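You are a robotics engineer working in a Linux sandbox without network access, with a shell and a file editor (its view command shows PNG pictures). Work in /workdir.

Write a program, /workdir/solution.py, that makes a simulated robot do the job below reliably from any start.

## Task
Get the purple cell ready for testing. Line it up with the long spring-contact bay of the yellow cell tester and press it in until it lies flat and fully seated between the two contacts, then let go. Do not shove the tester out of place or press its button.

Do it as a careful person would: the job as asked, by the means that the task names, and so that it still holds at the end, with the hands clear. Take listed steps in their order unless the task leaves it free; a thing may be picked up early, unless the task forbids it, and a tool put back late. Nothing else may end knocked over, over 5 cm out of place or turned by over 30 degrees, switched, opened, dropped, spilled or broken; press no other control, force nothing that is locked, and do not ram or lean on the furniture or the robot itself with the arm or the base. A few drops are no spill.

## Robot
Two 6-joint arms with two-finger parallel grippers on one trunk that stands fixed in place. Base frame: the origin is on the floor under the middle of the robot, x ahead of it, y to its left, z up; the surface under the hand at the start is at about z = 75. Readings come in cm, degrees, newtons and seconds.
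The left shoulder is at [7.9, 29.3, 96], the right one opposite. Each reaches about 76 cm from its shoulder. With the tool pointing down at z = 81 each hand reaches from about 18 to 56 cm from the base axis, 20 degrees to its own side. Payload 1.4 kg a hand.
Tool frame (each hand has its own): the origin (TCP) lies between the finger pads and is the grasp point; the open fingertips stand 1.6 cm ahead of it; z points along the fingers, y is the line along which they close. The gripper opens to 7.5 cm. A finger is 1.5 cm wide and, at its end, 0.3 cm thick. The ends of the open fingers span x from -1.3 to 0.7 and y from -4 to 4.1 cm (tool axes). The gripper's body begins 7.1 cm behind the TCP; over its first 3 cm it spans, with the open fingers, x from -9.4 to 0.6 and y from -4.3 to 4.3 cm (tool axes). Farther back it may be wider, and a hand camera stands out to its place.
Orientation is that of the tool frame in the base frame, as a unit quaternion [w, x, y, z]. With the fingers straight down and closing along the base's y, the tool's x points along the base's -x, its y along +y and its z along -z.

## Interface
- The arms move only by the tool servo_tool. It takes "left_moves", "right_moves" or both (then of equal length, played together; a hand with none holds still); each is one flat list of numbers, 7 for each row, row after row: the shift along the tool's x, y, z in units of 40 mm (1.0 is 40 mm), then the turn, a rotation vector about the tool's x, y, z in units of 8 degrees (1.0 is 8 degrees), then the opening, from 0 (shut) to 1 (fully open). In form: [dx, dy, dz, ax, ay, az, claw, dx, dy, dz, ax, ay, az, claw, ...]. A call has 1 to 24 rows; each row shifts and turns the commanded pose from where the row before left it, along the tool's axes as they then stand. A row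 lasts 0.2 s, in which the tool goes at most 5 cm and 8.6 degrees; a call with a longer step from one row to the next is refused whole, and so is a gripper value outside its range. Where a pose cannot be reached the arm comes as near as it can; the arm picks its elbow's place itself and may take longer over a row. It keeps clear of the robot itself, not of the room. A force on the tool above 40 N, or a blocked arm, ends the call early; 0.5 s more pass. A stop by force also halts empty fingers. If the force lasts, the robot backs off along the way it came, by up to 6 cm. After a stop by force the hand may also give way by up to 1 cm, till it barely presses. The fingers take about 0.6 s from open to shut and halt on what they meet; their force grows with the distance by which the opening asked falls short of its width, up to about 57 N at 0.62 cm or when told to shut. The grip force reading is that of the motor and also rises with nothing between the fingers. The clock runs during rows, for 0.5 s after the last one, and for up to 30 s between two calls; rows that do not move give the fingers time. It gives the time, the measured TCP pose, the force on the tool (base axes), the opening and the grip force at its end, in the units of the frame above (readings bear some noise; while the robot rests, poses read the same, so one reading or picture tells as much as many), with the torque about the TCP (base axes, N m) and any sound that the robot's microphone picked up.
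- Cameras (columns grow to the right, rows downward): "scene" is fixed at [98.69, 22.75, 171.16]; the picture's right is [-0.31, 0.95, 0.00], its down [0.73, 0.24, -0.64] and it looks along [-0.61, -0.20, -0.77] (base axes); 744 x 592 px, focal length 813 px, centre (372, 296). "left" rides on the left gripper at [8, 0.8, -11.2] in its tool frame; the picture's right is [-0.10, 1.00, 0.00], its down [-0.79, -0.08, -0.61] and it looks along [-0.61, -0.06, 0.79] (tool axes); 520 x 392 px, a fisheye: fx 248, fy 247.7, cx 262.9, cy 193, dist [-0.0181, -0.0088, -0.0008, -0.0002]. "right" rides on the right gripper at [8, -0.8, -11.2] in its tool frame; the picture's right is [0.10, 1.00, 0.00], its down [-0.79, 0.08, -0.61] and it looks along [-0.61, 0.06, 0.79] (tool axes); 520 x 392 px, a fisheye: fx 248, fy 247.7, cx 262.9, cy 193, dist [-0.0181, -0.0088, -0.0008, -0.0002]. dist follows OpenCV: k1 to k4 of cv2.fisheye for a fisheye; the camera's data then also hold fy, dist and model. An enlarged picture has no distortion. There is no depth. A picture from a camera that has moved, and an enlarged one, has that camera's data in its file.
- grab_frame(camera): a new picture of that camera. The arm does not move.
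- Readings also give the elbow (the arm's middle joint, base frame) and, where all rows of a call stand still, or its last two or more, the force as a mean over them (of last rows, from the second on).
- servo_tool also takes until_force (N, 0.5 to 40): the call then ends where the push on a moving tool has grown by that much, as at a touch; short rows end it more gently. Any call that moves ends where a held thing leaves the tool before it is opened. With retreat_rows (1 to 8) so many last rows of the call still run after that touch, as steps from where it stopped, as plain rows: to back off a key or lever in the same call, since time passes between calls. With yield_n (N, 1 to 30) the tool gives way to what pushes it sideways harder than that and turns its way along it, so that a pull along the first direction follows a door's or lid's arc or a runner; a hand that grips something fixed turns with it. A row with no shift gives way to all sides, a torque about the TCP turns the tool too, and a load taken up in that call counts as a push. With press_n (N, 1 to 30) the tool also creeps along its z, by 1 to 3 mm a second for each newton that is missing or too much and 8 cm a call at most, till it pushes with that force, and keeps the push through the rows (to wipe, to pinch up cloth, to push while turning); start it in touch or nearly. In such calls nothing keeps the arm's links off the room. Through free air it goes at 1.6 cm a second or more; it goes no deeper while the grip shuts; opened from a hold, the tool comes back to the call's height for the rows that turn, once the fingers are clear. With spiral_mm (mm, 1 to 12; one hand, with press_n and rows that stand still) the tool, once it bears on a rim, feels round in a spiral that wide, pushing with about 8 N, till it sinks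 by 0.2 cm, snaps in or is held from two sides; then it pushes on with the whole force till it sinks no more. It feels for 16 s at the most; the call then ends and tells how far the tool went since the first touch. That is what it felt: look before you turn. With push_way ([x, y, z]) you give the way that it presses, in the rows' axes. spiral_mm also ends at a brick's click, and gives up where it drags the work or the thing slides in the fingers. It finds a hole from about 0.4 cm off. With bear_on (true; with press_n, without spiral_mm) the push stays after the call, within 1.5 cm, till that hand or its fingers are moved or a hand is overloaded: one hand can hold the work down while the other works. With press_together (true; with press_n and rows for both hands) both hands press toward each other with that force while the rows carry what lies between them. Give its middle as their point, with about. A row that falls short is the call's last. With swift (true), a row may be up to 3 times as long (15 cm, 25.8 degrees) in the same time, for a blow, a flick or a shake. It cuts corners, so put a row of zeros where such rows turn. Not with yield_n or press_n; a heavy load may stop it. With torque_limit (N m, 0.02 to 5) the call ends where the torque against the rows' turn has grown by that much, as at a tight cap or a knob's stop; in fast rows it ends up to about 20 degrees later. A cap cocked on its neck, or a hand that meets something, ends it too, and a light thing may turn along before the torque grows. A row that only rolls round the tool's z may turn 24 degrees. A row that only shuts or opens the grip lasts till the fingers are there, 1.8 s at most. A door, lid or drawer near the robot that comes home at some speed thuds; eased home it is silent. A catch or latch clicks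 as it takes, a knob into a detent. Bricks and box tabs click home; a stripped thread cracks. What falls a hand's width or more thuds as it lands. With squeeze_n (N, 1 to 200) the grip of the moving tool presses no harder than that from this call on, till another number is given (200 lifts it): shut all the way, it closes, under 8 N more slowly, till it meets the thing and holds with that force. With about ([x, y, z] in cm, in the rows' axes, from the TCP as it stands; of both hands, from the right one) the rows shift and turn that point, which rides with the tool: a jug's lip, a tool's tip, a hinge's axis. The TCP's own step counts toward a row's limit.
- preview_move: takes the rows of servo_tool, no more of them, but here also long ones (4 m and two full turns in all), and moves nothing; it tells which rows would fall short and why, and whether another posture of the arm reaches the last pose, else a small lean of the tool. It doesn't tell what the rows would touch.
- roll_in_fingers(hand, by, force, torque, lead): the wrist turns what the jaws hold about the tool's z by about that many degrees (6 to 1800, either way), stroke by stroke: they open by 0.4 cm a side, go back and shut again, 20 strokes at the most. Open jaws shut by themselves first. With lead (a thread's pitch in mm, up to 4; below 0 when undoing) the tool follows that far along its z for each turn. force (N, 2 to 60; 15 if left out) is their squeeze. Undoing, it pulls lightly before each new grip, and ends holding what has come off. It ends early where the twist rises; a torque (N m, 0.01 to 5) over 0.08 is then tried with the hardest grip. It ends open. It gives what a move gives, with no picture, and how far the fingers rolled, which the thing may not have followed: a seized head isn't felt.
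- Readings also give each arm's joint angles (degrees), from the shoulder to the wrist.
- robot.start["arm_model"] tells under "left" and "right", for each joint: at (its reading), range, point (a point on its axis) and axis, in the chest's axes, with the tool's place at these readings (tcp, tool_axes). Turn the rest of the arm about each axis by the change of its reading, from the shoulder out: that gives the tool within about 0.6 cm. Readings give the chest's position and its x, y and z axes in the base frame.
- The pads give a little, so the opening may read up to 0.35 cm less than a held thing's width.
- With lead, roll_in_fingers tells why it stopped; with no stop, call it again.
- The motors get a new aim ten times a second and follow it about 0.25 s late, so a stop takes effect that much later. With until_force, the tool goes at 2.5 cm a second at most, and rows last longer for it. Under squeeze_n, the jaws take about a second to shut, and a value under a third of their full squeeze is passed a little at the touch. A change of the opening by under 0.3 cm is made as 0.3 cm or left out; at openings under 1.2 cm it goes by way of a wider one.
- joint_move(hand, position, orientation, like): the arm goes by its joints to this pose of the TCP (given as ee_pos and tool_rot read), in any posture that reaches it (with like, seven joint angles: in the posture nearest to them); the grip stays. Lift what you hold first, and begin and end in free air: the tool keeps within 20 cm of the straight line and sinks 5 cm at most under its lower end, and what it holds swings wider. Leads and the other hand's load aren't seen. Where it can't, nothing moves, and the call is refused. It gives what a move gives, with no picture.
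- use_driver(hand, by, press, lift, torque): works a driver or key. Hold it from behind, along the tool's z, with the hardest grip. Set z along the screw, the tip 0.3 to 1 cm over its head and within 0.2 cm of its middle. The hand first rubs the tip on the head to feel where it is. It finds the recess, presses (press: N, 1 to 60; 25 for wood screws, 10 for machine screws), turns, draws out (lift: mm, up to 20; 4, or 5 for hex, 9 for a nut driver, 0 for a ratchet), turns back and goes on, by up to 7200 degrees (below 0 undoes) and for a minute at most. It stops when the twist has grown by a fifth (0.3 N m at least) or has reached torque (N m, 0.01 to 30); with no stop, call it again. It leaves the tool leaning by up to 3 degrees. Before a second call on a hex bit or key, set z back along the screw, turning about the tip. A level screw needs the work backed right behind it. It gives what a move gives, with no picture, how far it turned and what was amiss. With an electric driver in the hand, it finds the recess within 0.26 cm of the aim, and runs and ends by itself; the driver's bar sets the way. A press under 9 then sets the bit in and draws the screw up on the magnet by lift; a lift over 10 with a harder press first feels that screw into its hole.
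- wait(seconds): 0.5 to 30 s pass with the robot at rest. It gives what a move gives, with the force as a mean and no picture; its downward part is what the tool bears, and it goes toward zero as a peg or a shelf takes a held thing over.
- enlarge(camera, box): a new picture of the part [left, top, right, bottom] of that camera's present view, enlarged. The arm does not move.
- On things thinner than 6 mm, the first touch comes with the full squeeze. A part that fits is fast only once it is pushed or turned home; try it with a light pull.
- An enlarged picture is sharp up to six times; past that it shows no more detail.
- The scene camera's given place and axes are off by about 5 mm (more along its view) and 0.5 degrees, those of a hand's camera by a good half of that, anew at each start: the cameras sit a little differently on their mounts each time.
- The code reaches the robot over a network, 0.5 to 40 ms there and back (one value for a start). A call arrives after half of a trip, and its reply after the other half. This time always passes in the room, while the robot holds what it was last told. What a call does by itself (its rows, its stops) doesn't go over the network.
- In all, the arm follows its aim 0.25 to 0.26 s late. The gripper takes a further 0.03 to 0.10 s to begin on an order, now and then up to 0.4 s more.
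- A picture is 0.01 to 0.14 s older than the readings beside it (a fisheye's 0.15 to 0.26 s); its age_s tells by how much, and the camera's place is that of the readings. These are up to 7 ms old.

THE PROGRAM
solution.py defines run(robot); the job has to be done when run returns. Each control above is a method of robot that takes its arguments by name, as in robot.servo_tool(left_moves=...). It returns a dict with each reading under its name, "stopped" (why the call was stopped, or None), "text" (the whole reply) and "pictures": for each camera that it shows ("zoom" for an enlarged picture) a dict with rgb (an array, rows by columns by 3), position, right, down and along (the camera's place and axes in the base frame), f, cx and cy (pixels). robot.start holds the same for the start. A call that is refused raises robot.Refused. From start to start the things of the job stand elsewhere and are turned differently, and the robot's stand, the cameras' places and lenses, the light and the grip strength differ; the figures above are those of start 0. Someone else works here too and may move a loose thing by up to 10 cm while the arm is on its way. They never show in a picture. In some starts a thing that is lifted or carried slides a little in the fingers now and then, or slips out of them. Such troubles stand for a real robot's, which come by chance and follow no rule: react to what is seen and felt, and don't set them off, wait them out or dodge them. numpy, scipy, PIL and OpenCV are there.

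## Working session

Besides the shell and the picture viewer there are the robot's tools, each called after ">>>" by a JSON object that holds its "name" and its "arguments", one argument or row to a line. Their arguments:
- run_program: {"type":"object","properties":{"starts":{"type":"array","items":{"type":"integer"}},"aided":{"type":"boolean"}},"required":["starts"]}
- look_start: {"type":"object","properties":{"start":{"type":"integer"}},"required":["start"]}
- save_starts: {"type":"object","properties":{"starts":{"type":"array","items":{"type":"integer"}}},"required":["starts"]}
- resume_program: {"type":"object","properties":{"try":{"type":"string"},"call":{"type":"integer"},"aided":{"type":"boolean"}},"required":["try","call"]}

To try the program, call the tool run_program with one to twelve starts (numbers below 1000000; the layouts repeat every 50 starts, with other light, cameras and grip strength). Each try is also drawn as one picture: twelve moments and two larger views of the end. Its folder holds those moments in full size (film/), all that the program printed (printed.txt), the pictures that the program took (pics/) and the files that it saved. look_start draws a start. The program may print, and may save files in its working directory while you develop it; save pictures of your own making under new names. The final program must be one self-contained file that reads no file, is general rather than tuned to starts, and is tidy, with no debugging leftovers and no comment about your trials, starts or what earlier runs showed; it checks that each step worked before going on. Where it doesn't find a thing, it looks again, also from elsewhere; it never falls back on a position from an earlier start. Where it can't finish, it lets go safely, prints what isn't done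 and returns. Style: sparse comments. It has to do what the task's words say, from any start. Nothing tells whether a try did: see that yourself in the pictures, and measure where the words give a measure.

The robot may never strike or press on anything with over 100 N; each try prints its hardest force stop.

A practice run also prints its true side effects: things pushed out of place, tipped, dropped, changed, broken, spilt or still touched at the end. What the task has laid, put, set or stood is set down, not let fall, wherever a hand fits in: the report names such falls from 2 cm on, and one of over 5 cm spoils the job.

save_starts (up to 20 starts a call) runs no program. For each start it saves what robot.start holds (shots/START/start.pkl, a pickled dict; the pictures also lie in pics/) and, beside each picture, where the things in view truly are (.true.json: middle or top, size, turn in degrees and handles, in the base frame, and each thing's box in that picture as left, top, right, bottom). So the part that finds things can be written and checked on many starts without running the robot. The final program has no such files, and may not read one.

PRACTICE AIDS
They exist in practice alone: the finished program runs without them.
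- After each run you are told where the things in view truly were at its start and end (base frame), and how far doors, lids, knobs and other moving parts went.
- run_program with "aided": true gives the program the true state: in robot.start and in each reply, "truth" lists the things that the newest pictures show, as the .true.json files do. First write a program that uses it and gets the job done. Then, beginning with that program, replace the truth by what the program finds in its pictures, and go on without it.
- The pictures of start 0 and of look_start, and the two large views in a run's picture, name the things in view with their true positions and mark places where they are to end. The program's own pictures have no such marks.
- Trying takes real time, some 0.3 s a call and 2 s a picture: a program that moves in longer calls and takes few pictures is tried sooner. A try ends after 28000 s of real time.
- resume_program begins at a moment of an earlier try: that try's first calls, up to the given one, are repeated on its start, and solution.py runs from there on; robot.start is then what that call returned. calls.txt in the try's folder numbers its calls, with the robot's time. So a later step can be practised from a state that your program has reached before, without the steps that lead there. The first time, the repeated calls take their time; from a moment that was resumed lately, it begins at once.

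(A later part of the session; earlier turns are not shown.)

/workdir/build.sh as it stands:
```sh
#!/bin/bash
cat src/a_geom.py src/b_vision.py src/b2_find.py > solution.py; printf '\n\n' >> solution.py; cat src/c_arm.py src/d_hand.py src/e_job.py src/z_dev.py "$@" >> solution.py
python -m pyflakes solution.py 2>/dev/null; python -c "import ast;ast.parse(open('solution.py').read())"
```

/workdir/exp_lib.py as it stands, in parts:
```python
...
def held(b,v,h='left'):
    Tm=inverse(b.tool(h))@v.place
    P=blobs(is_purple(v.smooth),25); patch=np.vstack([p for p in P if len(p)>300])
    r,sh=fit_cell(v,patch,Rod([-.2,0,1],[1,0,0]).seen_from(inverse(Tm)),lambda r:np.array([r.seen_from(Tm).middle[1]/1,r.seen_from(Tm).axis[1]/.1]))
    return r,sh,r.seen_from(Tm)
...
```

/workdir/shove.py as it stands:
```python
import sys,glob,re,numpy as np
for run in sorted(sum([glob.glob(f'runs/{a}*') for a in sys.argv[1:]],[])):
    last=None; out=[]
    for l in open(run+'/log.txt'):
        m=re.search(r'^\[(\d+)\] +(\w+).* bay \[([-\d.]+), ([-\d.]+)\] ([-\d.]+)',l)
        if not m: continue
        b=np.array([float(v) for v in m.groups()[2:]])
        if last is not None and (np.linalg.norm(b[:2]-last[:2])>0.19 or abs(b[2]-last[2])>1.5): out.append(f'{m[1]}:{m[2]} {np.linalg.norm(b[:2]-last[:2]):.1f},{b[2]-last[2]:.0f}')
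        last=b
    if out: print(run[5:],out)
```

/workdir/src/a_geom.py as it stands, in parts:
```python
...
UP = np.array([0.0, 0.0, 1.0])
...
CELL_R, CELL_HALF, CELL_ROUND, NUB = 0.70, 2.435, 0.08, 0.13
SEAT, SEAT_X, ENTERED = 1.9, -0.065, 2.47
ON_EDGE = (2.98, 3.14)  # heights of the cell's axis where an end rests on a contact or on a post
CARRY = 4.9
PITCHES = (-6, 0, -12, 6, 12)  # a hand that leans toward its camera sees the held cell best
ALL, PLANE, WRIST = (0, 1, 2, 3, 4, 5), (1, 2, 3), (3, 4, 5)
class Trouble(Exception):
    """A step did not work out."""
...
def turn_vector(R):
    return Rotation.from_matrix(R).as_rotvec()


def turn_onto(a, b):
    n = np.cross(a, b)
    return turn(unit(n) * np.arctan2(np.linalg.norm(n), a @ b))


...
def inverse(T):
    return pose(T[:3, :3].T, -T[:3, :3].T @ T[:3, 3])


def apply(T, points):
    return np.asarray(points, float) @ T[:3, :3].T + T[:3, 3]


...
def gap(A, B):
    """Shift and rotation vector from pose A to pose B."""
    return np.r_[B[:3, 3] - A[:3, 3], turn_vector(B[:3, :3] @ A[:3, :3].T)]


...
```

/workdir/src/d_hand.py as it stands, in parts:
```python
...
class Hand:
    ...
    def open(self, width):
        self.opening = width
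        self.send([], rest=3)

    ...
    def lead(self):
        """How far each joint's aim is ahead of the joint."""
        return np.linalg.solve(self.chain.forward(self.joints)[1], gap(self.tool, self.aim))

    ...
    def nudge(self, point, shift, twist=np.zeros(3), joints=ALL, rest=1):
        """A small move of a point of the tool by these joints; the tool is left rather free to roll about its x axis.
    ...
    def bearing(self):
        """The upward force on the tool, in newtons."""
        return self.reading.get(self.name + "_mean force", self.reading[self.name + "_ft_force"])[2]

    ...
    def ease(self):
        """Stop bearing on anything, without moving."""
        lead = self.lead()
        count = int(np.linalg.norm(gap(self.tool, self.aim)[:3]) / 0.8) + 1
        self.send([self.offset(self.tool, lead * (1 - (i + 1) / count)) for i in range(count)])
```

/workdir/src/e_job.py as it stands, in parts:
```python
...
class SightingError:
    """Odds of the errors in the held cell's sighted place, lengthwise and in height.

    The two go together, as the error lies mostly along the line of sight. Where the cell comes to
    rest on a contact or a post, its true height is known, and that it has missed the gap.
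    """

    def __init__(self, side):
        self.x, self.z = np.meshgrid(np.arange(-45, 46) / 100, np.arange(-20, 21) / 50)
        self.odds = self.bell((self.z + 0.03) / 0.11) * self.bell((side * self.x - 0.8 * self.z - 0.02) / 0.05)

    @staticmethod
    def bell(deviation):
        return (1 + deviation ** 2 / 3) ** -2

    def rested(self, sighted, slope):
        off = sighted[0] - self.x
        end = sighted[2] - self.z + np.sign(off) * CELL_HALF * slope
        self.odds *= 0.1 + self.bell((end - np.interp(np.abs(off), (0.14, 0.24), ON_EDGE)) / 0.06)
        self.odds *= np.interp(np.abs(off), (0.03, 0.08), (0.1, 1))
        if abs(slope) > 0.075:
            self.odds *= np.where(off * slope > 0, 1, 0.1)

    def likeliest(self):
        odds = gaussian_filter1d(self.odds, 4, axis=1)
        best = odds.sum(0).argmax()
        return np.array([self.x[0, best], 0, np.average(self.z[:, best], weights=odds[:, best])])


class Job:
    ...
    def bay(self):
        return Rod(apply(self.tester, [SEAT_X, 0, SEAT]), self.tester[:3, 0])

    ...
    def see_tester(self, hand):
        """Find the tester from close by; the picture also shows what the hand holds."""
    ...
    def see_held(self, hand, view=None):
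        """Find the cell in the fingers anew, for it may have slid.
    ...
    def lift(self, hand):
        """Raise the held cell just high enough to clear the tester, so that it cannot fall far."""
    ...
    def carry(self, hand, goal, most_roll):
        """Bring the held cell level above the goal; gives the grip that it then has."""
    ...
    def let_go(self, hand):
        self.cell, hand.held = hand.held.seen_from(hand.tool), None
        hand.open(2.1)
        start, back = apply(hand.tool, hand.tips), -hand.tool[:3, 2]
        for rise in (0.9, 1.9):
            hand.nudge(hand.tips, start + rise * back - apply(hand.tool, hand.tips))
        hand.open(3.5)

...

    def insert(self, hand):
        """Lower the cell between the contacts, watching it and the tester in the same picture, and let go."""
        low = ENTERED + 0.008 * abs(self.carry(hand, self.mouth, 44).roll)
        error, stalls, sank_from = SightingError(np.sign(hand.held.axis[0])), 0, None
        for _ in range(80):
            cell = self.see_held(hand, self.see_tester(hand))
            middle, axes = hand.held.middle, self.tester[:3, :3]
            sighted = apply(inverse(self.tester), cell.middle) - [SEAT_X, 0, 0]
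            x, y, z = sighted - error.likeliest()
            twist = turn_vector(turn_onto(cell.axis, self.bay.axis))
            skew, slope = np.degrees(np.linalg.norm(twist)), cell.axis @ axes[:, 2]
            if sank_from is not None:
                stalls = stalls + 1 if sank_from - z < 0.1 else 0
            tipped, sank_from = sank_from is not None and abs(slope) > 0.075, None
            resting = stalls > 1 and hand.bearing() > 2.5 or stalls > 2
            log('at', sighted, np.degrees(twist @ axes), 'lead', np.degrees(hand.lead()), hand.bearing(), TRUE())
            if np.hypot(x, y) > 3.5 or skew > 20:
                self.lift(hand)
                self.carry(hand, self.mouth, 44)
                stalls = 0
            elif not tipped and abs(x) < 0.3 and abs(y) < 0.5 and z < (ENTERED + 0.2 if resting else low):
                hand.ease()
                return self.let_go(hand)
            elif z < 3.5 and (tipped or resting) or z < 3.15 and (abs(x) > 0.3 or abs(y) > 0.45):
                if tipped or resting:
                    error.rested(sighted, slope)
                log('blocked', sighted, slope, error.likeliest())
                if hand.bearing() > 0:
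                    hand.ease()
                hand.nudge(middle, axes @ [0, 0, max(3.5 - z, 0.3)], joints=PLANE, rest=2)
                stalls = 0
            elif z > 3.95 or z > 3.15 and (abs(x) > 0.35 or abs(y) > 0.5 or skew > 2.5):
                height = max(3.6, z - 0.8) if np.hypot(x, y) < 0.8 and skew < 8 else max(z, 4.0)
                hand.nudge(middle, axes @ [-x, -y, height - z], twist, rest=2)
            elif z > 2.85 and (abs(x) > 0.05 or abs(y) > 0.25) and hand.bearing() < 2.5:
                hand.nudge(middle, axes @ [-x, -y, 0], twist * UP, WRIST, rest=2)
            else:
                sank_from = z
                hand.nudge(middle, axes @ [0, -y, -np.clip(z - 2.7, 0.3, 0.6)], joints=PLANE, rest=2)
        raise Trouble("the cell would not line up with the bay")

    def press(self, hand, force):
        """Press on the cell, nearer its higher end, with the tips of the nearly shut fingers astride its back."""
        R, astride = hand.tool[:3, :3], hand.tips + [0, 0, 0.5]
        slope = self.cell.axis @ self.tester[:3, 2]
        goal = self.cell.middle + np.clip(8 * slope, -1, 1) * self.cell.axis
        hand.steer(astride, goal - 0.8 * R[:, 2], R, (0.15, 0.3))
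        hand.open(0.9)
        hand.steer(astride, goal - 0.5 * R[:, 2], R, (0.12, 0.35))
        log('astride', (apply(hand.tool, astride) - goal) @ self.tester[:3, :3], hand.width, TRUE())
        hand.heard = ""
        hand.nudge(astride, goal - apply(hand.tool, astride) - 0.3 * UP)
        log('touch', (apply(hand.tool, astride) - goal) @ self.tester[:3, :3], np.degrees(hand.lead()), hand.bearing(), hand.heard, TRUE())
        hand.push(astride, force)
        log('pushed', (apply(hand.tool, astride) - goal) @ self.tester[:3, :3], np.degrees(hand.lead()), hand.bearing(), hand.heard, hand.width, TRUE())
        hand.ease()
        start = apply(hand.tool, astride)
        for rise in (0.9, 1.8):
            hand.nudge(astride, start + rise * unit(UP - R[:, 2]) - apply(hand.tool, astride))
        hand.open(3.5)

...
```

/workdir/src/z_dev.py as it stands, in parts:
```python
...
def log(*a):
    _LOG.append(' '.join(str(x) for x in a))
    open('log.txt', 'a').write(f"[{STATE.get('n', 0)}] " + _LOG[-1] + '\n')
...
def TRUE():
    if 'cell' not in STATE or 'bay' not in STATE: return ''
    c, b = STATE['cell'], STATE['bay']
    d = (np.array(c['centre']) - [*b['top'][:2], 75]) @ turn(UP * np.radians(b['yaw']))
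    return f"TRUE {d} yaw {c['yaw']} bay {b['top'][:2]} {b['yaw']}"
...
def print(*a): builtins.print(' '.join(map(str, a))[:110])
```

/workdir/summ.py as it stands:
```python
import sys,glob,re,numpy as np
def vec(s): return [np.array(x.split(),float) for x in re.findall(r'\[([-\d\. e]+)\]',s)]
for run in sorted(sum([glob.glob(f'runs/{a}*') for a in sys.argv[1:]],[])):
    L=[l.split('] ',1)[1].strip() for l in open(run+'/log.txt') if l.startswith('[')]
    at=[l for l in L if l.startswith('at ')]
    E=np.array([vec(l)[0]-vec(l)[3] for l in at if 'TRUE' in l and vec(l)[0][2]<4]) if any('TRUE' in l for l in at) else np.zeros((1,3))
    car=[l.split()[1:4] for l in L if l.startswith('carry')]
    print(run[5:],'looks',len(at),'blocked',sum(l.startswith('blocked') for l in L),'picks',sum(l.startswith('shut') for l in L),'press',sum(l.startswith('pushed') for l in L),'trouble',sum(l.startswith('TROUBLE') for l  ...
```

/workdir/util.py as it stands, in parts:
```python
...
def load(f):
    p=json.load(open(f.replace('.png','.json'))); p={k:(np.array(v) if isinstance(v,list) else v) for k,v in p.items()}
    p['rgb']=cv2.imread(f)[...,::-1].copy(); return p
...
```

```bash
cd /workdir && python stall.py 016 020 023 025 026 027 028 >/dev/null; cat > t13.py <<'E'
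import pickle,numpy as np
np.set_printoptions(precision=2,suppress=True,linewidth=200)
for run,g,A,m in pickle.load(open('eps.pkl','rb')):
    out=[]
    for i in range(3,len(A)):
        b=lambda i:A[i,4]>3 and abs(A[i,2]-A[i-1,2])<0.1 and 2.6<A[i,2]-m[2]<3.5
        if b(i) and (i+1==len(A) or not b(i+1)):
            j=i
            while j>0 and A[j,4]>1.5: j-=1
            out.append(f'{A[i,0]-m[0]:+.2f}:{np.degrees(A[i,3]-A[j,3]):+.1f}')
    if out: print(run[5:],int(g[0]),' '.join(out))
E
python t13.py
```

```text
020_start10 -1 -0.07:-0.2
025_start14 1 +0.26:-0.1
025_start2 -1 -0.05:-0.3 +0.10:+0.3 -0.15:-0.8 +0.16:+0.2 -0.27:-0.3
025_start6 1 +0.10:-0.4
026_start11 1 +0.07:+0.4
026_start13 -1 -0.06:-0.7 -0.10:-1.5 +0.23:+0.4 -0.14:-0.4
026_start17 1 -0.15:-2.2 -0.16:-0.4
026_start21 -1 -0.03:+0.1
026_start24 -1 -0.10:+0.1 +0.06:-0.1 +0.11:+0.4 -0.23:-2.1 -0.10:+0.1
027_start19 -1 +0.03:+0.1 -0.10:-0.1 +0.11:+0.5 -0.20:-0.6 +0.18:+0.2 +0.05:+2.5
027_start20 1 -0.19:-0.1 -0.13:-0.9 -0.34:+0.3 -0.42:-0.8 -0.18:-0.5 -0.22:+0.1 -0.12:-0.1 -0.32:-0.2 -0.28:-0.1 -0.27:+0.1 -0.32:-0.2
027_start20 1 -0.21:-0.5 -0.09:-0.2 -0.30:-0.9
027_start28 1 +0.11:+0.3 +0.05:+0.0 +0.24:+0.9 -0.09:-0.1
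027_start29 -1 +0.09:+0.9
027_start34 1 -0.13:-0.3 -0.05:+0.3 -0.21:-0.0
027_start38 1 -0.12:-0.3
028_start13 -1 -0.06:-0.9
028_start20 1 -0.15:-0.2 -0.03:+0.2 -0.20:-1.8 +0.02:-0.3
028_start28 1 +0.07:-0.3
028_start66 -1 -0.18:+0.4 -0.09:-0.8
028_start72 1 -0.17:+0.2
```

```bash
cd /workdir && python - <<'E'
s=open('src/e_job.py').read()
a=s.index("    def insert(self, hand):"); b=s.index("    def press(self, hand, force):")
s=s[:a]+'''    def insert(self, hand):
        """Lower the cell between the contacts, watching it and the tester in the same picture, and let go."""
        low = ENTERED + 0.008 * abs(self.carry(hand, self.mouth, 44).roll)
        error = SightingError(np.sign(hand.held.axis[0]))
        step, stalls, low_shifts, z, free_slope = None, 0, 0, 0.0, 0.0
        for _ in range(80):
            cell = self.see_held(hand, self.see_tester(hand))
            middle, axes, last_z = hand.held.middle, self.tester[:3, :3], z
            sighted = apply(inverse(self.tester), cell.middle) - [SEAT_X, 0, 0]
            x, y, z = sighted - error.likeliest()
            twist = turn_vector(turn_onto(cell.axis, self.bay.axis))
            skew, slope = np.degrees(np.linalg.norm(twist)), cell.axis @ axes[:, 2]
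            stalls = stalls + 1 if step == "sink" and last_z - z < 0.1 else 0
            free_slope = free_slope if step == "sink" else slope
            resting = step == "sink" and abs(slope) > 0.075 or stalls > 1 and hand.bearing() > 2.5 or stalls > 2
            deep = z < (ENTERED + 0.2 if resting else low) and z + CELL_HALF * abs(slope) < low + 0.28
            astray = abs(x) > (0.09 if low_shifts > 1 and z > 2.8 else 0.3) or abs(y) > 0.45
            log('at', sighted, np.degrees(twist @ axes), 'lead', np.degrees(hand.lead()), hand.bearing(), TRUE(), step)
            if np.hypot(x, y) > 3.5 or skew > 20:
                step = "carry"
                self.lift(hand)
                self.carry(hand, self.mouth, 44)
            elif deep and step != "raise" and not astray:
                hand.ease()
                return self.let_go(hand)
            elif z < 3.5 and resting or z < CLEAR and (astray or step == "raise"):
                step, low_shifts = "raise", 0
                if resting:
                    error.rested(sighted, slope, slope - free_slope)
                    log('blocked', sighted, slope, error.likeliest())
                if hand.bearing() > 0:
                    hand.ease()
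                hand.nudge(middle, axes @ [0, 0, max(3.6 - z, 0.5)], joints=PLANE, rest=2)
            elif z > 3.95 or z > CLEAR and (abs(x) > 0.35 or abs(y) > 0.5 or skew > 2.5):
                step, height = "near", max(3.6, z - 0.8) if np.hypot(x, y) < 0.8 and skew < 8 else max(z, 4.0)
                hand.nudge(middle, axes @ [-x, -y, height - z], twist, rest=2)
            elif (abs(x) > 0.05 or abs(y) > 0.25) and z > 2.85 and low_shifts < 2 and hand.bearing() < 2.5:
                step, low_shifts = "shift", low_shifts + (z < CLEAR)
                hand.nudge(middle, axes @ [-x, -y, 0], twist * UP, WRIST, rest=2)
            else:
                step = "sink"
                hand.nudge(middle, axes @ [0, -y, -np.clip(z - 2.7, 0.3, 0.6)], joints=PLANE, rest=2)
        raise Trouble("the cell would not line up with the bay")

'''+s[b:]
s=s.replace('''    def rested(self, sighted, slope):''','''    def rested(self, sighted, slope, tipping):''')
s=s.replace('''        if abs(slope) > 0.075:
            self.odds *= np.where(off * slope > 0, 1, 0.1)
''','''        self.odds *= 1.2 + np.tanh(np.sign(off) * tipping / 0.02)
''')
s=s.replace("rest on a contact or a post, its true height is known, and that it has missed the gap.","rest on a contact or a post, its true height is known, and it tips toward the end that is free.")
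open('src/e_job.py','w').write(s)
s=open('src/a_geom.py').read()
s=s.replace("CARRY = 4.9\n","CLEAR, CARRY = 3.2, 4.9\n")
open('src/a_geom.py','w').write(s)
E
./build.sh; sed -i 's/ bay \\\[.\*\/\/;/ bay \\[[^]]*\\] [0-9.]*\/\/;/' lg.sh; cat lg.sh
```

```text
#!/bin/bash
# lg.sh dir [from] [to] [extra filter]
awk -v a=${2:-0} -v b=${3:-9999} '{n=substr($1,2,length($1)-2)+0; if(n>=a&&n<=b)print}' runs/$1/log.txt | grep -v "tester n\|loose share\|POL${4:+\|$4}" | sed 's/ bay \[[^]]*\] [0-9.]*//; s/the commanded pose.*//; s/  */ /g' | cut -c1-170
```

>>> {"name": "run_program", "arguments": {
  "starts": [20,76,80,82,83],
  "aided": true
}}

```text
start 20: the program ran to its end; ended at 115 s after 98 calls; force stops 0; side effects: none; picture: runs/029_start20/film.png
truly, at the start (base frame, cm): lithium cell middle [34.9, -11.8, 75.7], turned -159.0 degrees; tester bay top [52.4, 4.2, 76.2], turned 45.0 degrees; right pad reverse key middle [41.9, -25.7, 77.5], slid to -0.0 (shut 0.0, open 0.2); left pad reverse key middle [46.1, -20.5, 77.5], slid to -0.0 (shut 0.0, open 0.2); lithium cell middle [43.0, -22.1, 75.9], turned -129.0 degrees; remote control lid middle [44.6, -23.4, 77.0], turned to -0.0 degrees (shut 0.0, open 125.0); right pad inner key middle [43.8, -25.7, 77.5], slid to -0.0 (shut 0.0, open 0.2); right pad outer key middle [42.1, -27.5, 77.5], slid to -0.0 (shut 0.0, open 0.2); left pad inner key middle [46.2, -22.4, 77.5], slid to -0.0 (shut 0.0, open 0.2); cell tester middle [50.6, 6.0, 76.2], turned 45.0 degrees; test button middle [52.0, 7.4, 76.5], slid to -0.0 (shut 0.0, open 0.2); left pad outer key middle [48.1, -20.4, 77.5], slid to -0.0 (shut 0.0, open 0.2); right pad forward key middle [44.0, -27.5, 77.5], slid to -0.0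 (shut 0.0, open 0.2); remote control middle [44.6, -23.5, 76.0], turned -129.0 degrees; left pad forward key middle [48.2, -22.3, 77.5], slid to -0.0 (shut 0.0, open 0.2); near gear motor flag middle [40.4, -32.7, 75.5], turned to 0.0 degrees (shut 0.0, open 360.0)
truly, at the end (base frame, cm): lithium cell middle [52.6, 3.9, 76.9], turned 46.0 degrees; tester bay top [52.6, 3.9, 76.2], turned 45.0 degrees; test button middle [52.3, 7.1, 76.5], slid to -0.0 (shut 0.0, open 0.2); cell tester middle [50.8, 5.7, 76.2], turned 45.0 degrees; lithium cell middle [25.5, -41.8, 76.1], turned -134.0 degrees; craft stick middle [67.6, -1.7, 75.1], turned -127.0 degrees; craft stick middle [66.7, -4.6, 75.1], turned -132.0 degrees; cell tray middle [27.2, -43.5, 75.7], turned -135.0 degrees; spare motor middle [15.9, -45.6, 75.8], turned -75.0 degrees; near gear motor flag middle [40.4, -32.7, 75.5], turned to 0.0 degrees (shut 0.0, open 360.0); right pad outer key middle [42.1, -27.5, 77.5], slid to -0.0 (shut 0.0, open 0.2); left pad outer key middle [48.1, -20.4, 77.5], slid to -0.0 (shut 0.0, open 0.2); right pad reverse key middle [41.9, -25.7, 77.5], slid to -0.0 (shut 0.0, open 0.2); left pad reverse key middle [46.1, -20.5, 77.5], slid to -0.0 (shut 0.0, open 0.2); near gear motor middle [42.5, -33.5, 75.5], turned 71.0 degrees; near small motor flag middle [43.0, -31.3, 75.8], turned to -0.0 degrees (shut 0.0, open 360.0)
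truly, parts that move: right pad reverse key slides from 0 (shut) to 2 (open) mm: -0 at the start, -0 to -0 on the way, -0 at the end; left pad reverse key slides from 0 (shut) to 2 (open) mm: -0 at the start, -0 to -0 on the way, -0 at the end; remote control lid turns from 0 (shut) to 125 (open) degrees: -0 at the start, -0 to -0 on the way, -0 at the end; right pad inner key slides from 0 (shut) to 2 (open) mm: -0 at the start, -0 to -0 on the way, -0 at the end; right pad outer key slides from 0 (shut) to 2 (open) mm: -0 at the start, -0 to -0 on the way, -0 at the end; left pad inner key slides from 0 (shut) to 2 (open) mm: -0 at the start, -0 to -0 on the way, -0 at the end; test button slides from 0 (shut) to 2 (open) mm: -0 at the start, -0 to -0 on the way, -0 at the end; left pad outer key slides from 0 (shut) to 2 (open) mm: -0 at the start, -0 to -0 on the way, -0 at the end
TROUBLE the left arm did not finish a move (stopped in row 3 (left hand): the held thing left the tool; the co
The cell is seated in the tester.
TRUE [0.  0.  1.9] yaw 46.0 bay [52.6, 3.9] 45.0

start 76: the program ran to its end; ended at 80 s after 65 calls; force stops 0; side effects: none; picture: runs/029_start76/film.png
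truly, at the start (base frame, cm): lithium cell middle [38.3, -5.6, 75.7], turned 28.0 degrees; tester bay top [52.4, 4.2, 76.2], turned 45.0 degrees; cell tester middle [50.6, 6.0, 76.2], turned 45.0 degrees; test button middle [52.0, 7.4, 76.5], slid to -0.0 (shut 0.0, open 0.2); right pad reverse key middle [41.9, -25.7, 77.5], slid to -0.0 (shut 0.0, open 0.2); right pad outer key middle [42.1, -27.5, 77.5], slid to -0.0 (shut 0.0, open 0.2); right pad inner key middle [43.8, -25.7, 77.5], slid to -0.0 (shut 0.0, open 0.2); left pad reverse key middle [46.1, -20.5, 77.5], slid to -0.0 (shut 0.0, open 0.2); lithium cell middle [43.0, -22.1, 75.9], turned -129.0 degrees; remote control lid middle [44.6, -23.4, 77.0], turned to -0.0 degrees (shut 0.0, open 125.0); left pad inner key middle [46.2, -22.4, 77.5], slid to -0.0 (shut 0.0, open 0.2); right pad forward key middle [44.0, -27.5, 77.5], slid to -0.0 (shut 0.0, open 0.2); left pad outer key middle [48.1, -20.4, 77.5], slid to -0.0 (shut 0.0, open 0.2); remote control middle [44.6, -23.5, 76.0], turned -129.0 degrees; left pad forward key middle [48.2, -22.3, 77.5], slid to -0.0 (shut 0.0, open 0.2); near gear motor flag middle [40.4, -32.7, 75.5], turned to 0.0 degrees (shut 0.0, open 360.0)
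truly, at the end (base frame, cm): lithium cell middle [52.4, 4.2, 76.9], turned 45.0 degrees; tester bay top [52.4, 4.2, 76.2], turned 45.0 degrees; test button middle [52.1, 7.4, 76.5], slid to -0.0 (shut 0.0, open 0.2); cell tester middle [50.6, 6.0, 76.2], turned 45.0 degrees; craft stick offcut middle [65.5, 5.5, 75.1], turned -35.0 degrees; craft stick middle [61.9, -7.4, 75.1], turned -132.0 degrees; craft stick middle [64.3, -6.0, 75.1], turned -125.0 degrees; craft stick middle [67.6, -1.7, 75.1], turned -127.0 degrees; craft stick middle [66.7, -4.6, 75.1], turned -132.0 degrees; lithium cell middle [25.5, -41.8, 76.1], turned -134.0 degrees; cell tray middle [27.2, -43.5, 75.7], turned -135.0 degrees; spare motor middle [15.9, -45.6, 75.8], turned -75.0 degrees; near gear motor flag middle [40.4, -32.7, 75.5], turned to 0.0 degrees (shut 0.0, open 360.0); right pad outer key middle [42.1, -27.5, 77.5], slid to -0.0 (shut 0.0, open 0.2); right pad reverse key middle [41.9, -25.7, 77.5], slid to -0.0 (shut 0.0, open 0.2); left pad outer key middle [48.1, -20.4, 77.5], slid to -0.0 (shut 0.0, open 0.2)
truly, parts that move: test button slides from 0 (shut) to 2 (open) mm: -0 at the start, -0 to -0 on the way, -0 at the end; right pad reverse key slides from 0 (shut) to 2 (open) mm: -0 at the start, -0 to -0 on the way, -0 at the end; right pad outer key slides from 0 (shut) to 2 (open) mm: -0 at the start, -0 to -0 on the way, -0 at the end; right pad inner key slides from 0 (shut) to 2 (open) mm: -0 at the start, -0 to -0 on the way, -0 at the end; left pad reverse key slides from 0 (shut) to 2 (open) mm: -0 at the start, -0 to -0 on the way, -0 at the end; remote control lid turns from 0 (shut) to 125 (open) degrees: -0 at the start, -0 to -0 on the way, -0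 at the end; left pad inner key slides from 0 (shut) to 2 (open) mm: -0 at the start, -0 to -0 on the way, -0 at the end; right pad forward key slides from 0 (shut) to 2 (open) mm: -0 at the start, -0 to -0 on the way, -0 at the end
The cell is seated in the tester.
TRUE [0.  0.  1.9] yaw 45.0 bay [52.4, 4.2] 45.0

start 80: the program ran to its end; ended at 96 s after 91 calls; force stops 0; side effects: none; picture: runs/029_start80/film.png
truly, at the start (base frame, cm): lithium cell middle [39.1, -6.7, 75.7], turned -19.0 degrees; tester bay top [52.4, 4.2, 76.2], turned 45.0 degrees; right pad reverse key middle [41.9, -25.7, 77.5], slid to -0.0 (shut 0.0, open 0.2); left pad reverse key middle [46.1, -20.6, 77.5], slid to -0.0 (shut 0.0, open 0.2); right pad inner key middle [43.8, -25.7, 77.5], slid to -0.0 (shut 0.0, open 0.2); remote control lid middle [44.6, -23.4, 77.0], turned to -0.0 degrees (shut 0.0, open 125.0); lithium cell middle [43.0, -22.1, 75.9], turned -129.0 degrees; left pad inner key middle [46.2, -22.4, 77.5], slid to -0.0 (shut 0.0, open 0.2); right pad outer key middle [42.1, -27.5, 77.5], slid to -0.0 (shut 0.0, open 0.2); right pad forward key middle [44.0, -27.5, 77.5], slid to -0.0 (shut 0.0, open 0.2); left pad outer key middle [48.1, -20.4, 77.5], slid to -0.0 (shut 0.0, open 0.2); left pad forward key middle [48.2, -22.3, 77.5], slid to -0.0 (shut 0.0, open 0.2); remote control middle [44.6, -23.5, 76.0], turned -129.0 degrees; near small motor flag middle [43.0, -31.3, 75.8], turned to -0.0 degrees (shut 0.0, open 360.0); near small motor middle [43.4, -31.7, 75.8], turned 53.0 degrees; near gear motor flag middle [40.4, -32.7, 75.5], turned to 0.0 degrees (shut 0.0, open 360.0)
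truly, at the end (base frame, cm): lithium cell middle [52.4, 4.1, 76.9], turned 45.0 degrees; tester bay top [52.4, 4.2, 76.2], turned 45.0 degrees; test button middle [52.0, 7.3, 76.5], slid to -0.0 (shut 0.0, open 0.2); cell tester middle [50.6, 6.0, 76.2], turned 45.0 degrees; craft stick middle [61.9, -7.4, 75.1], turned -132.0 degrees; craft stick middle [64.3, -6.0, 75.1], turned -125.0 degrees; lithium cell middle [25.5, -41.8, 76.1], turned -134.0 degrees; craft stick middle [67.6, -1.7, 75.1], turned -127.0 degrees; cell tray middle [27.2, -43.5, 75.7], turned -135.0 degrees; spare motor middle [15.9, -45.6, 75.8], turned -75.0 degrees; near gear motor flag middle [40.4, -32.7, 75.5], turned to 0.0 degrees (shut 0.0, open 360.0); right pad outer key middle [42.1, -27.5, 77.5], slid to -0.0 (shut 0.0, open 0.2); left pad outer key middle [48.1, -20.4, 77.5], slid to -0.0 (shut 0.0, open 0.2); right pad reverse key middle [41.9, -25.7, 77.5], slid to -0.0 (shut 0.0, open 0.2); near gear motor middle [42.5, -33.5, 75.5], turned 71.0 degrees; left pad reverse key middle [46.1, -20.6, 77.5], slid to -0.0 (shut 0.0, open 0.2)
truly, parts that move: right pad reverse key slides from 0 (shut) to 2 (open) mm: -0 at the start, -0 to -0 on the way, -0 at the end; left pad reverse key slides from 0 (shut) to 2 (open) mm: -0 at the start, -0 to -0 on the way, -0 at the end; right pad inner key slides from 0 (shut) to 2 (open) mm: -0 at the start, -0 to -0 on the way, -0 at the end; remote control lid turns from 0 (shut) to 125 (open) degrees: -0 at the start, -0 to -0 on the way, -0 at the end; left pad inner key slides from 0 (shut) to 2 (open) mm: -0 at the start, -0 to -0 on the way, -0 at the end; right pad outer key slides from 0 (shut) to 2 (open) mm: -0 at the start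, -0 to -0 on the way, -0 at the end; right pad forward key slides from 0 (shut) to 2 (open) mm: -0 at the start, -0 to -0 on the way, -0 at the end; left pad outer key slides from 0 (shut) to 2 (open) mm: -0 at the start, -0 to -0 on the way, -0 at the end
The cell is seated in the tester.
TRUE [-0.07 -0.07  1.9 ] yaw 45.0 bay [52.4, 4.2] 45.0

start 82: the program ran to its end; ended at 155 s after 113 calls; force stops 0; side effects: none; picture: runs/029_start82/film.png
truly, at the start (base frame, cm): lithium cell middle [40.1, -5.6, 75.7], turned -99.0 degrees; tester bay top [52.4, 4.2, 76.2], turned 45.0 degrees; left pad reverse key middle [46.1, -20.6, 77.5], slid to -0.0 (shut 0.0, open 0.2); lithium cell middle [43.0, -22.1, 75.9], turned -129.0 degrees; right pad reverse key middle [41.9, -25.7, 77.5], slid to -0.0 (shut 0.0, open 0.2); remote control lid middle [44.6, -23.4, 77.0], turned to -0.0 degrees (shut 0.0, open 125.0); left pad inner key middle [46.2, -22.4, 77.5], slid to -0.0 (shut 0.0, open 0.2); right pad inner key middle [43.8, -25.7, 77.5], slid to -0.0 (shut 0.0, open 0.2); left pad outer key middle [48.1, -20.4, 77.5], slid to -0.0 (shut 0.0, open 0.2); right pad outer key middle [42.1, -27.5, 77.5], slid to -0.0 (shut 0.0, open 0.2); remote control middle [44.6, -23.5, 76.0], turned -129.0 degrees; left pad forward key middle [48.2, -22.3, 77.5], slid to -0.0 (shut 0.0, open 0.2); right pad forward key middle [44.0, -27.5, 77.5], slid to -0.0 (shut 0.0, open 0.2); near small motor middle [43.4, -31.7, 75.8], turned 53.0 degrees; near gear motor middle [42.5, -33.5, 75.5], turned 71.0 degrees; cell tester middle [50.6, 6.0, 76.2], turned 45.0 degrees
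truly, at the end (base frame, cm): lithium cell middle [52.5, 4.1, 76.9], turned 45.0 degrees; tester bay top [52.5, 4.1, 76.2], turned 45.0 degrees; test button middle [52.2, 7.3, 76.5], slid to -0.0 (shut 0.0, open 0.2); cell tester middle [50.7, 6.0, 76.2], turned 45.0 degrees; craft stick offcut middle [65.5, 5.4, 75.1], turned -35.0 degrees; craft stick middle [61.9, -7.4, 75.1], turned -132.0 degrees; craft stick middle [64.3, -6.0, 75.1], turned -125.0 degrees; lithium cell middle [25.5, -41.8, 76.1], turned -134.0 degrees; craft stick middle [67.6, -1.7, 75.1], turned -127.0 degrees; craft stick middle [66.7, -4.6, 75.1], turned -132.0 degrees; cell tray middle [27.2, -43.5, 75.7], turned -135.0 degrees; spare motor middle [15.9, -45.6, 75.8], turned -75.0 degrees; right pad outer key middle [42.1, -27.5, 77.5], slid to -0.0 (shut 0.0, open 0.2); right pad reverse key middle [41.9, -25.7, 77.5], slid to -0.0 (shut 0.0, open 0.2); near gear motor middle [42.5, -33.5, 75.5], turned 71.0 degrees; left pad outer key middle [48.1, -20.4, 77.5], slid to -0.0 (shut 0.0, open 0.2)
truly, parts that move: left pad reverse key slides from 0 (shut) to 2 (open) mm: -0 at the start, -0 to -0 on the way, -0 at the end; right pad reverse key slides from 0 (shut) to 2 (open) mm: -0 at the start, -0 to -0 on the way, -0 at the end; remote control lid turns from 0 (shut) to 125 (open) degrees: -0 at the start, -0 to -0 on the way, -0 at the end; left pad inner key slides from 0 (shut) to 2 (open) mm: -0 at the start, -0 to -0 on the way, -0 at the end; right pad inner key slides from 0 (shut) to 2 (open) mm: -0 at the start, -0 to -0 on the way, -0 at the end; left pad outer key slides from 0 (shut) to 2 (open) mm: -0 at the start, -0 to -0 on the way, -0 at the end; right pad outer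 key slides from 0 (shut) to 2 (open) mm: -0 at the start, -0 to -0 on the way, -0 at the end; left pad forward key slides from 0 (shut) to 2 (open) mm: -0 at the start, -0 to -0 on the way, -0 at the end
The cell is seated in the tester.
TRUE [0.  0.  1.9] yaw 45.0 bay [52.5, 4.1] 45.0

start 83: the program ran to its end; ended at 105 s after 90 calls; force stops 0; side effects: none; picture: runs/029_start83/film.png
truly, at the start (base frame, cm): lithium cell middle [38.2, -5.7, 75.7], turned -87.0 degrees; tester bay top [48.9, 0.6, 76.2], turned 45.0 degrees; left pad reverse key middle [42.6, -24.1, 77.5], slid to -0.0 (shut 0.0, open 0.2); left pad inner key middle [42.7, -26.0, 77.5], slid to -0.0 (shut 0.0, open 0.2); right pad reverse key middle [38.4, -29.2, 77.5], slid to -0.0 (shut 0.0, open 0.2); remote control lid middle [41.0, -26.9, 77.0], turned to -0.0 degrees (shut 0.0, open 125.0); left pad outer key middle [44.6, -23.9, 77.5], slid to -0.0 (shut 0.0, open 0.2); lithium cell middle [39.4, -25.7, 75.9], turned -129.0 degrees; right pad inner key middle [40.2, -29.2, 77.5], slid to -0.0 (shut 0.0, open 0.2); left pad forward key middle [44.6, -25.8, 77.5], slid to -0.0 (shut 0.0, open 0.2); right pad outer key middle [38.6, -31.1, 77.5], slid to -0.0 (shut 0.0, open 0.2); remote control middle [41.1, -27.1, 76.0], turned -129.0 degrees; right pad forward key middle [40.5, -31.0, 77.5], slid to -0.0 (shut 0.0, open 0.2); near small motor middle [39.9, -35.2, 75.8], turned 53.0 degrees; near gear motor middle [39.0, -37.0, 75.5], turned 71.0 degrees; far small motor flag middle [47.1, -33.5, 75.8], turned to 0.0 degrees (shut 0.0, open 360.0)
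truly, at the end (base frame, cm): lithium cell middle [48.8, 0.6, 76.9], turned 45.0 degrees; tester bay top [48.8, 0.6, 76.2], turned 44.0 degrees; test button middle [48.5, 3.8, 76.5], slid to -0.0 (shut 0.0, open 0.2); cell tester middle [47.0, 2.5, 76.2], turned 44.0 degrees; craft stick offcut middle [62.0, 1.9, 75.1], turned -35.0 degrees; craft stick middle [58.3, -11.0, 75.1], turned -132.0 degrees; craft stick middle [60.7, -9.5, 75.1], turned -125.0 degrees; craft stick middle [64.1, -5.2, 75.1], turned -127.0 degrees; craft stick middle [63.1, -8.1, 75.1], turned -132.0 degrees; lithium cell middle [22.0, -45.3, 76.1], turned -134.0 degrees; right pad outer key middle [38.6, -31.1, 77.5], slid to -0.0 (shut 0.0, open 0.2); right pad reverse key middle [38.4, -29.2, 77.5], slid to -0.0 (shut 0.0, open 0.2); right pad forward key middle [40.5, -31.0, 77.5], slid to -0.0 (shut 0.0, open 0.2); cell tray middle [23.7, -47.0, 75.7], turned -135.0 degrees; right pad inner key middle [40.2, -29.2, 77.5], slid to -0.0 (shut 0.0, open 0.2); near gear motor middle [39.0, -37.0, 75.5], turned 71.0 degrees
truly, parts that move: left pad reverse key slides from 0 (shut) to 2 (open) mm: -0 at the start, -0 to -0 on the way, -0 at the end; left pad inner key slides from 0 (shut) to 2 (open) mm: -0 at the start, -0 to -0 on the way, -0 at the end; right pad reverse key slides from 0 (shut) to 2 (open) mm: -0 at the start, -0 to -0 on the way, -0 at the end; remote control lid turns from 0 (shut) to 125 (open) degrees: -0 at the start, -0 to -0 on the way, -0 at the end; left pad outer key slides from 0 (shut) to 2 (open) mm: -0 at the start, -0 to -0 on the way, -0 at the end; right pad inner key slides from 0 (shut) to 2 (open) mm: -0 at the start, -0 to -0 on the way, -0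 at the end; left pad forward key slides from 0 (shut) to 2 (open) mm: -0 at the start, -0 to -0 on the way, -0 at the end; right pad outer key slides from 0 (shut) to 2 (open) mm: -0 at the start, -0 to -0 on the way, -0 at the end
The cell is seated in the tester.
TRUE [0.  0.  1.9] yaw 45.0 bay [48.8, 0.6] 44.0
```

```bash
cd /workdir; ls; wc -l src/*.py; cat build.sh; python summ.py 029; python shove.py 029
```

```text
body.py
build.sh
cal.pkl
calib.py
ds.py
eps.pkl
exp_lib.py
kin.py
lg.sh
mont.py
mot.py
pics
runs
shots
shove.py
solution.py
src
src_old_016
src_old_027
stall.py
start0
summ.py
t1.py
t10.py
t11.py
t12.py
t13.py
t2.py
t3.py
t4.py
t5.py
t6.py
t7.py
t8.py
t9.py
tabulate_starts.py
util.py
win.py
   81 src/a_geom.py
   84 src/b2_find.py
  319 src/b_vision.py
   80 src/c_arm.py
  192 src/d_hand.py
  533 src/e_job.py
   69 src/z_dev.py
 1358 total
#!/bin/bash
cat src/a_geom.py src/b_vision.py src/b2_find.py > solution.py; printf '\n\n' >> solution.py; cat src/c_arm.py src/d_hand.py src/e_job.py src/z_dev.py "$@" >> solution.py
python -m pyflakes solution.py 2>/dev/null; python -c "import ast;ast.parse(open('solution.py').read())"
029_start20 looks 12 blocked 1 picks 2 press 1 trouble 1 err [ 0.06 -0.01  0.01] grip [1, -8, -6] minshare 0.49
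029_start76 looks 9 blocked 0 picks 1 press 1 trouble 0 err [ 0.    0.   -0.05] grip [1, -8, -9] minshare 0.56
029_start80 looks 21 blocked 2 picks 1 press 1 trouble 0 err [ 0.05  0.01 -0.01] grip [-1, 12, -12] minshare 0.51
029_start82 looks 7 blocked 0 picks 2 press 1 trouble 0 err [0.03 0.   0.  ] grip [1, -8, -6] minshare 0.53
029_start83 looks 17 blocked 1 picks 1 press 1 trouble 0 err [-0.05  0.    0.09] grip [-1, 8, -7] minshare 0.33
029_start20 ['97:on 0.4,0']
```

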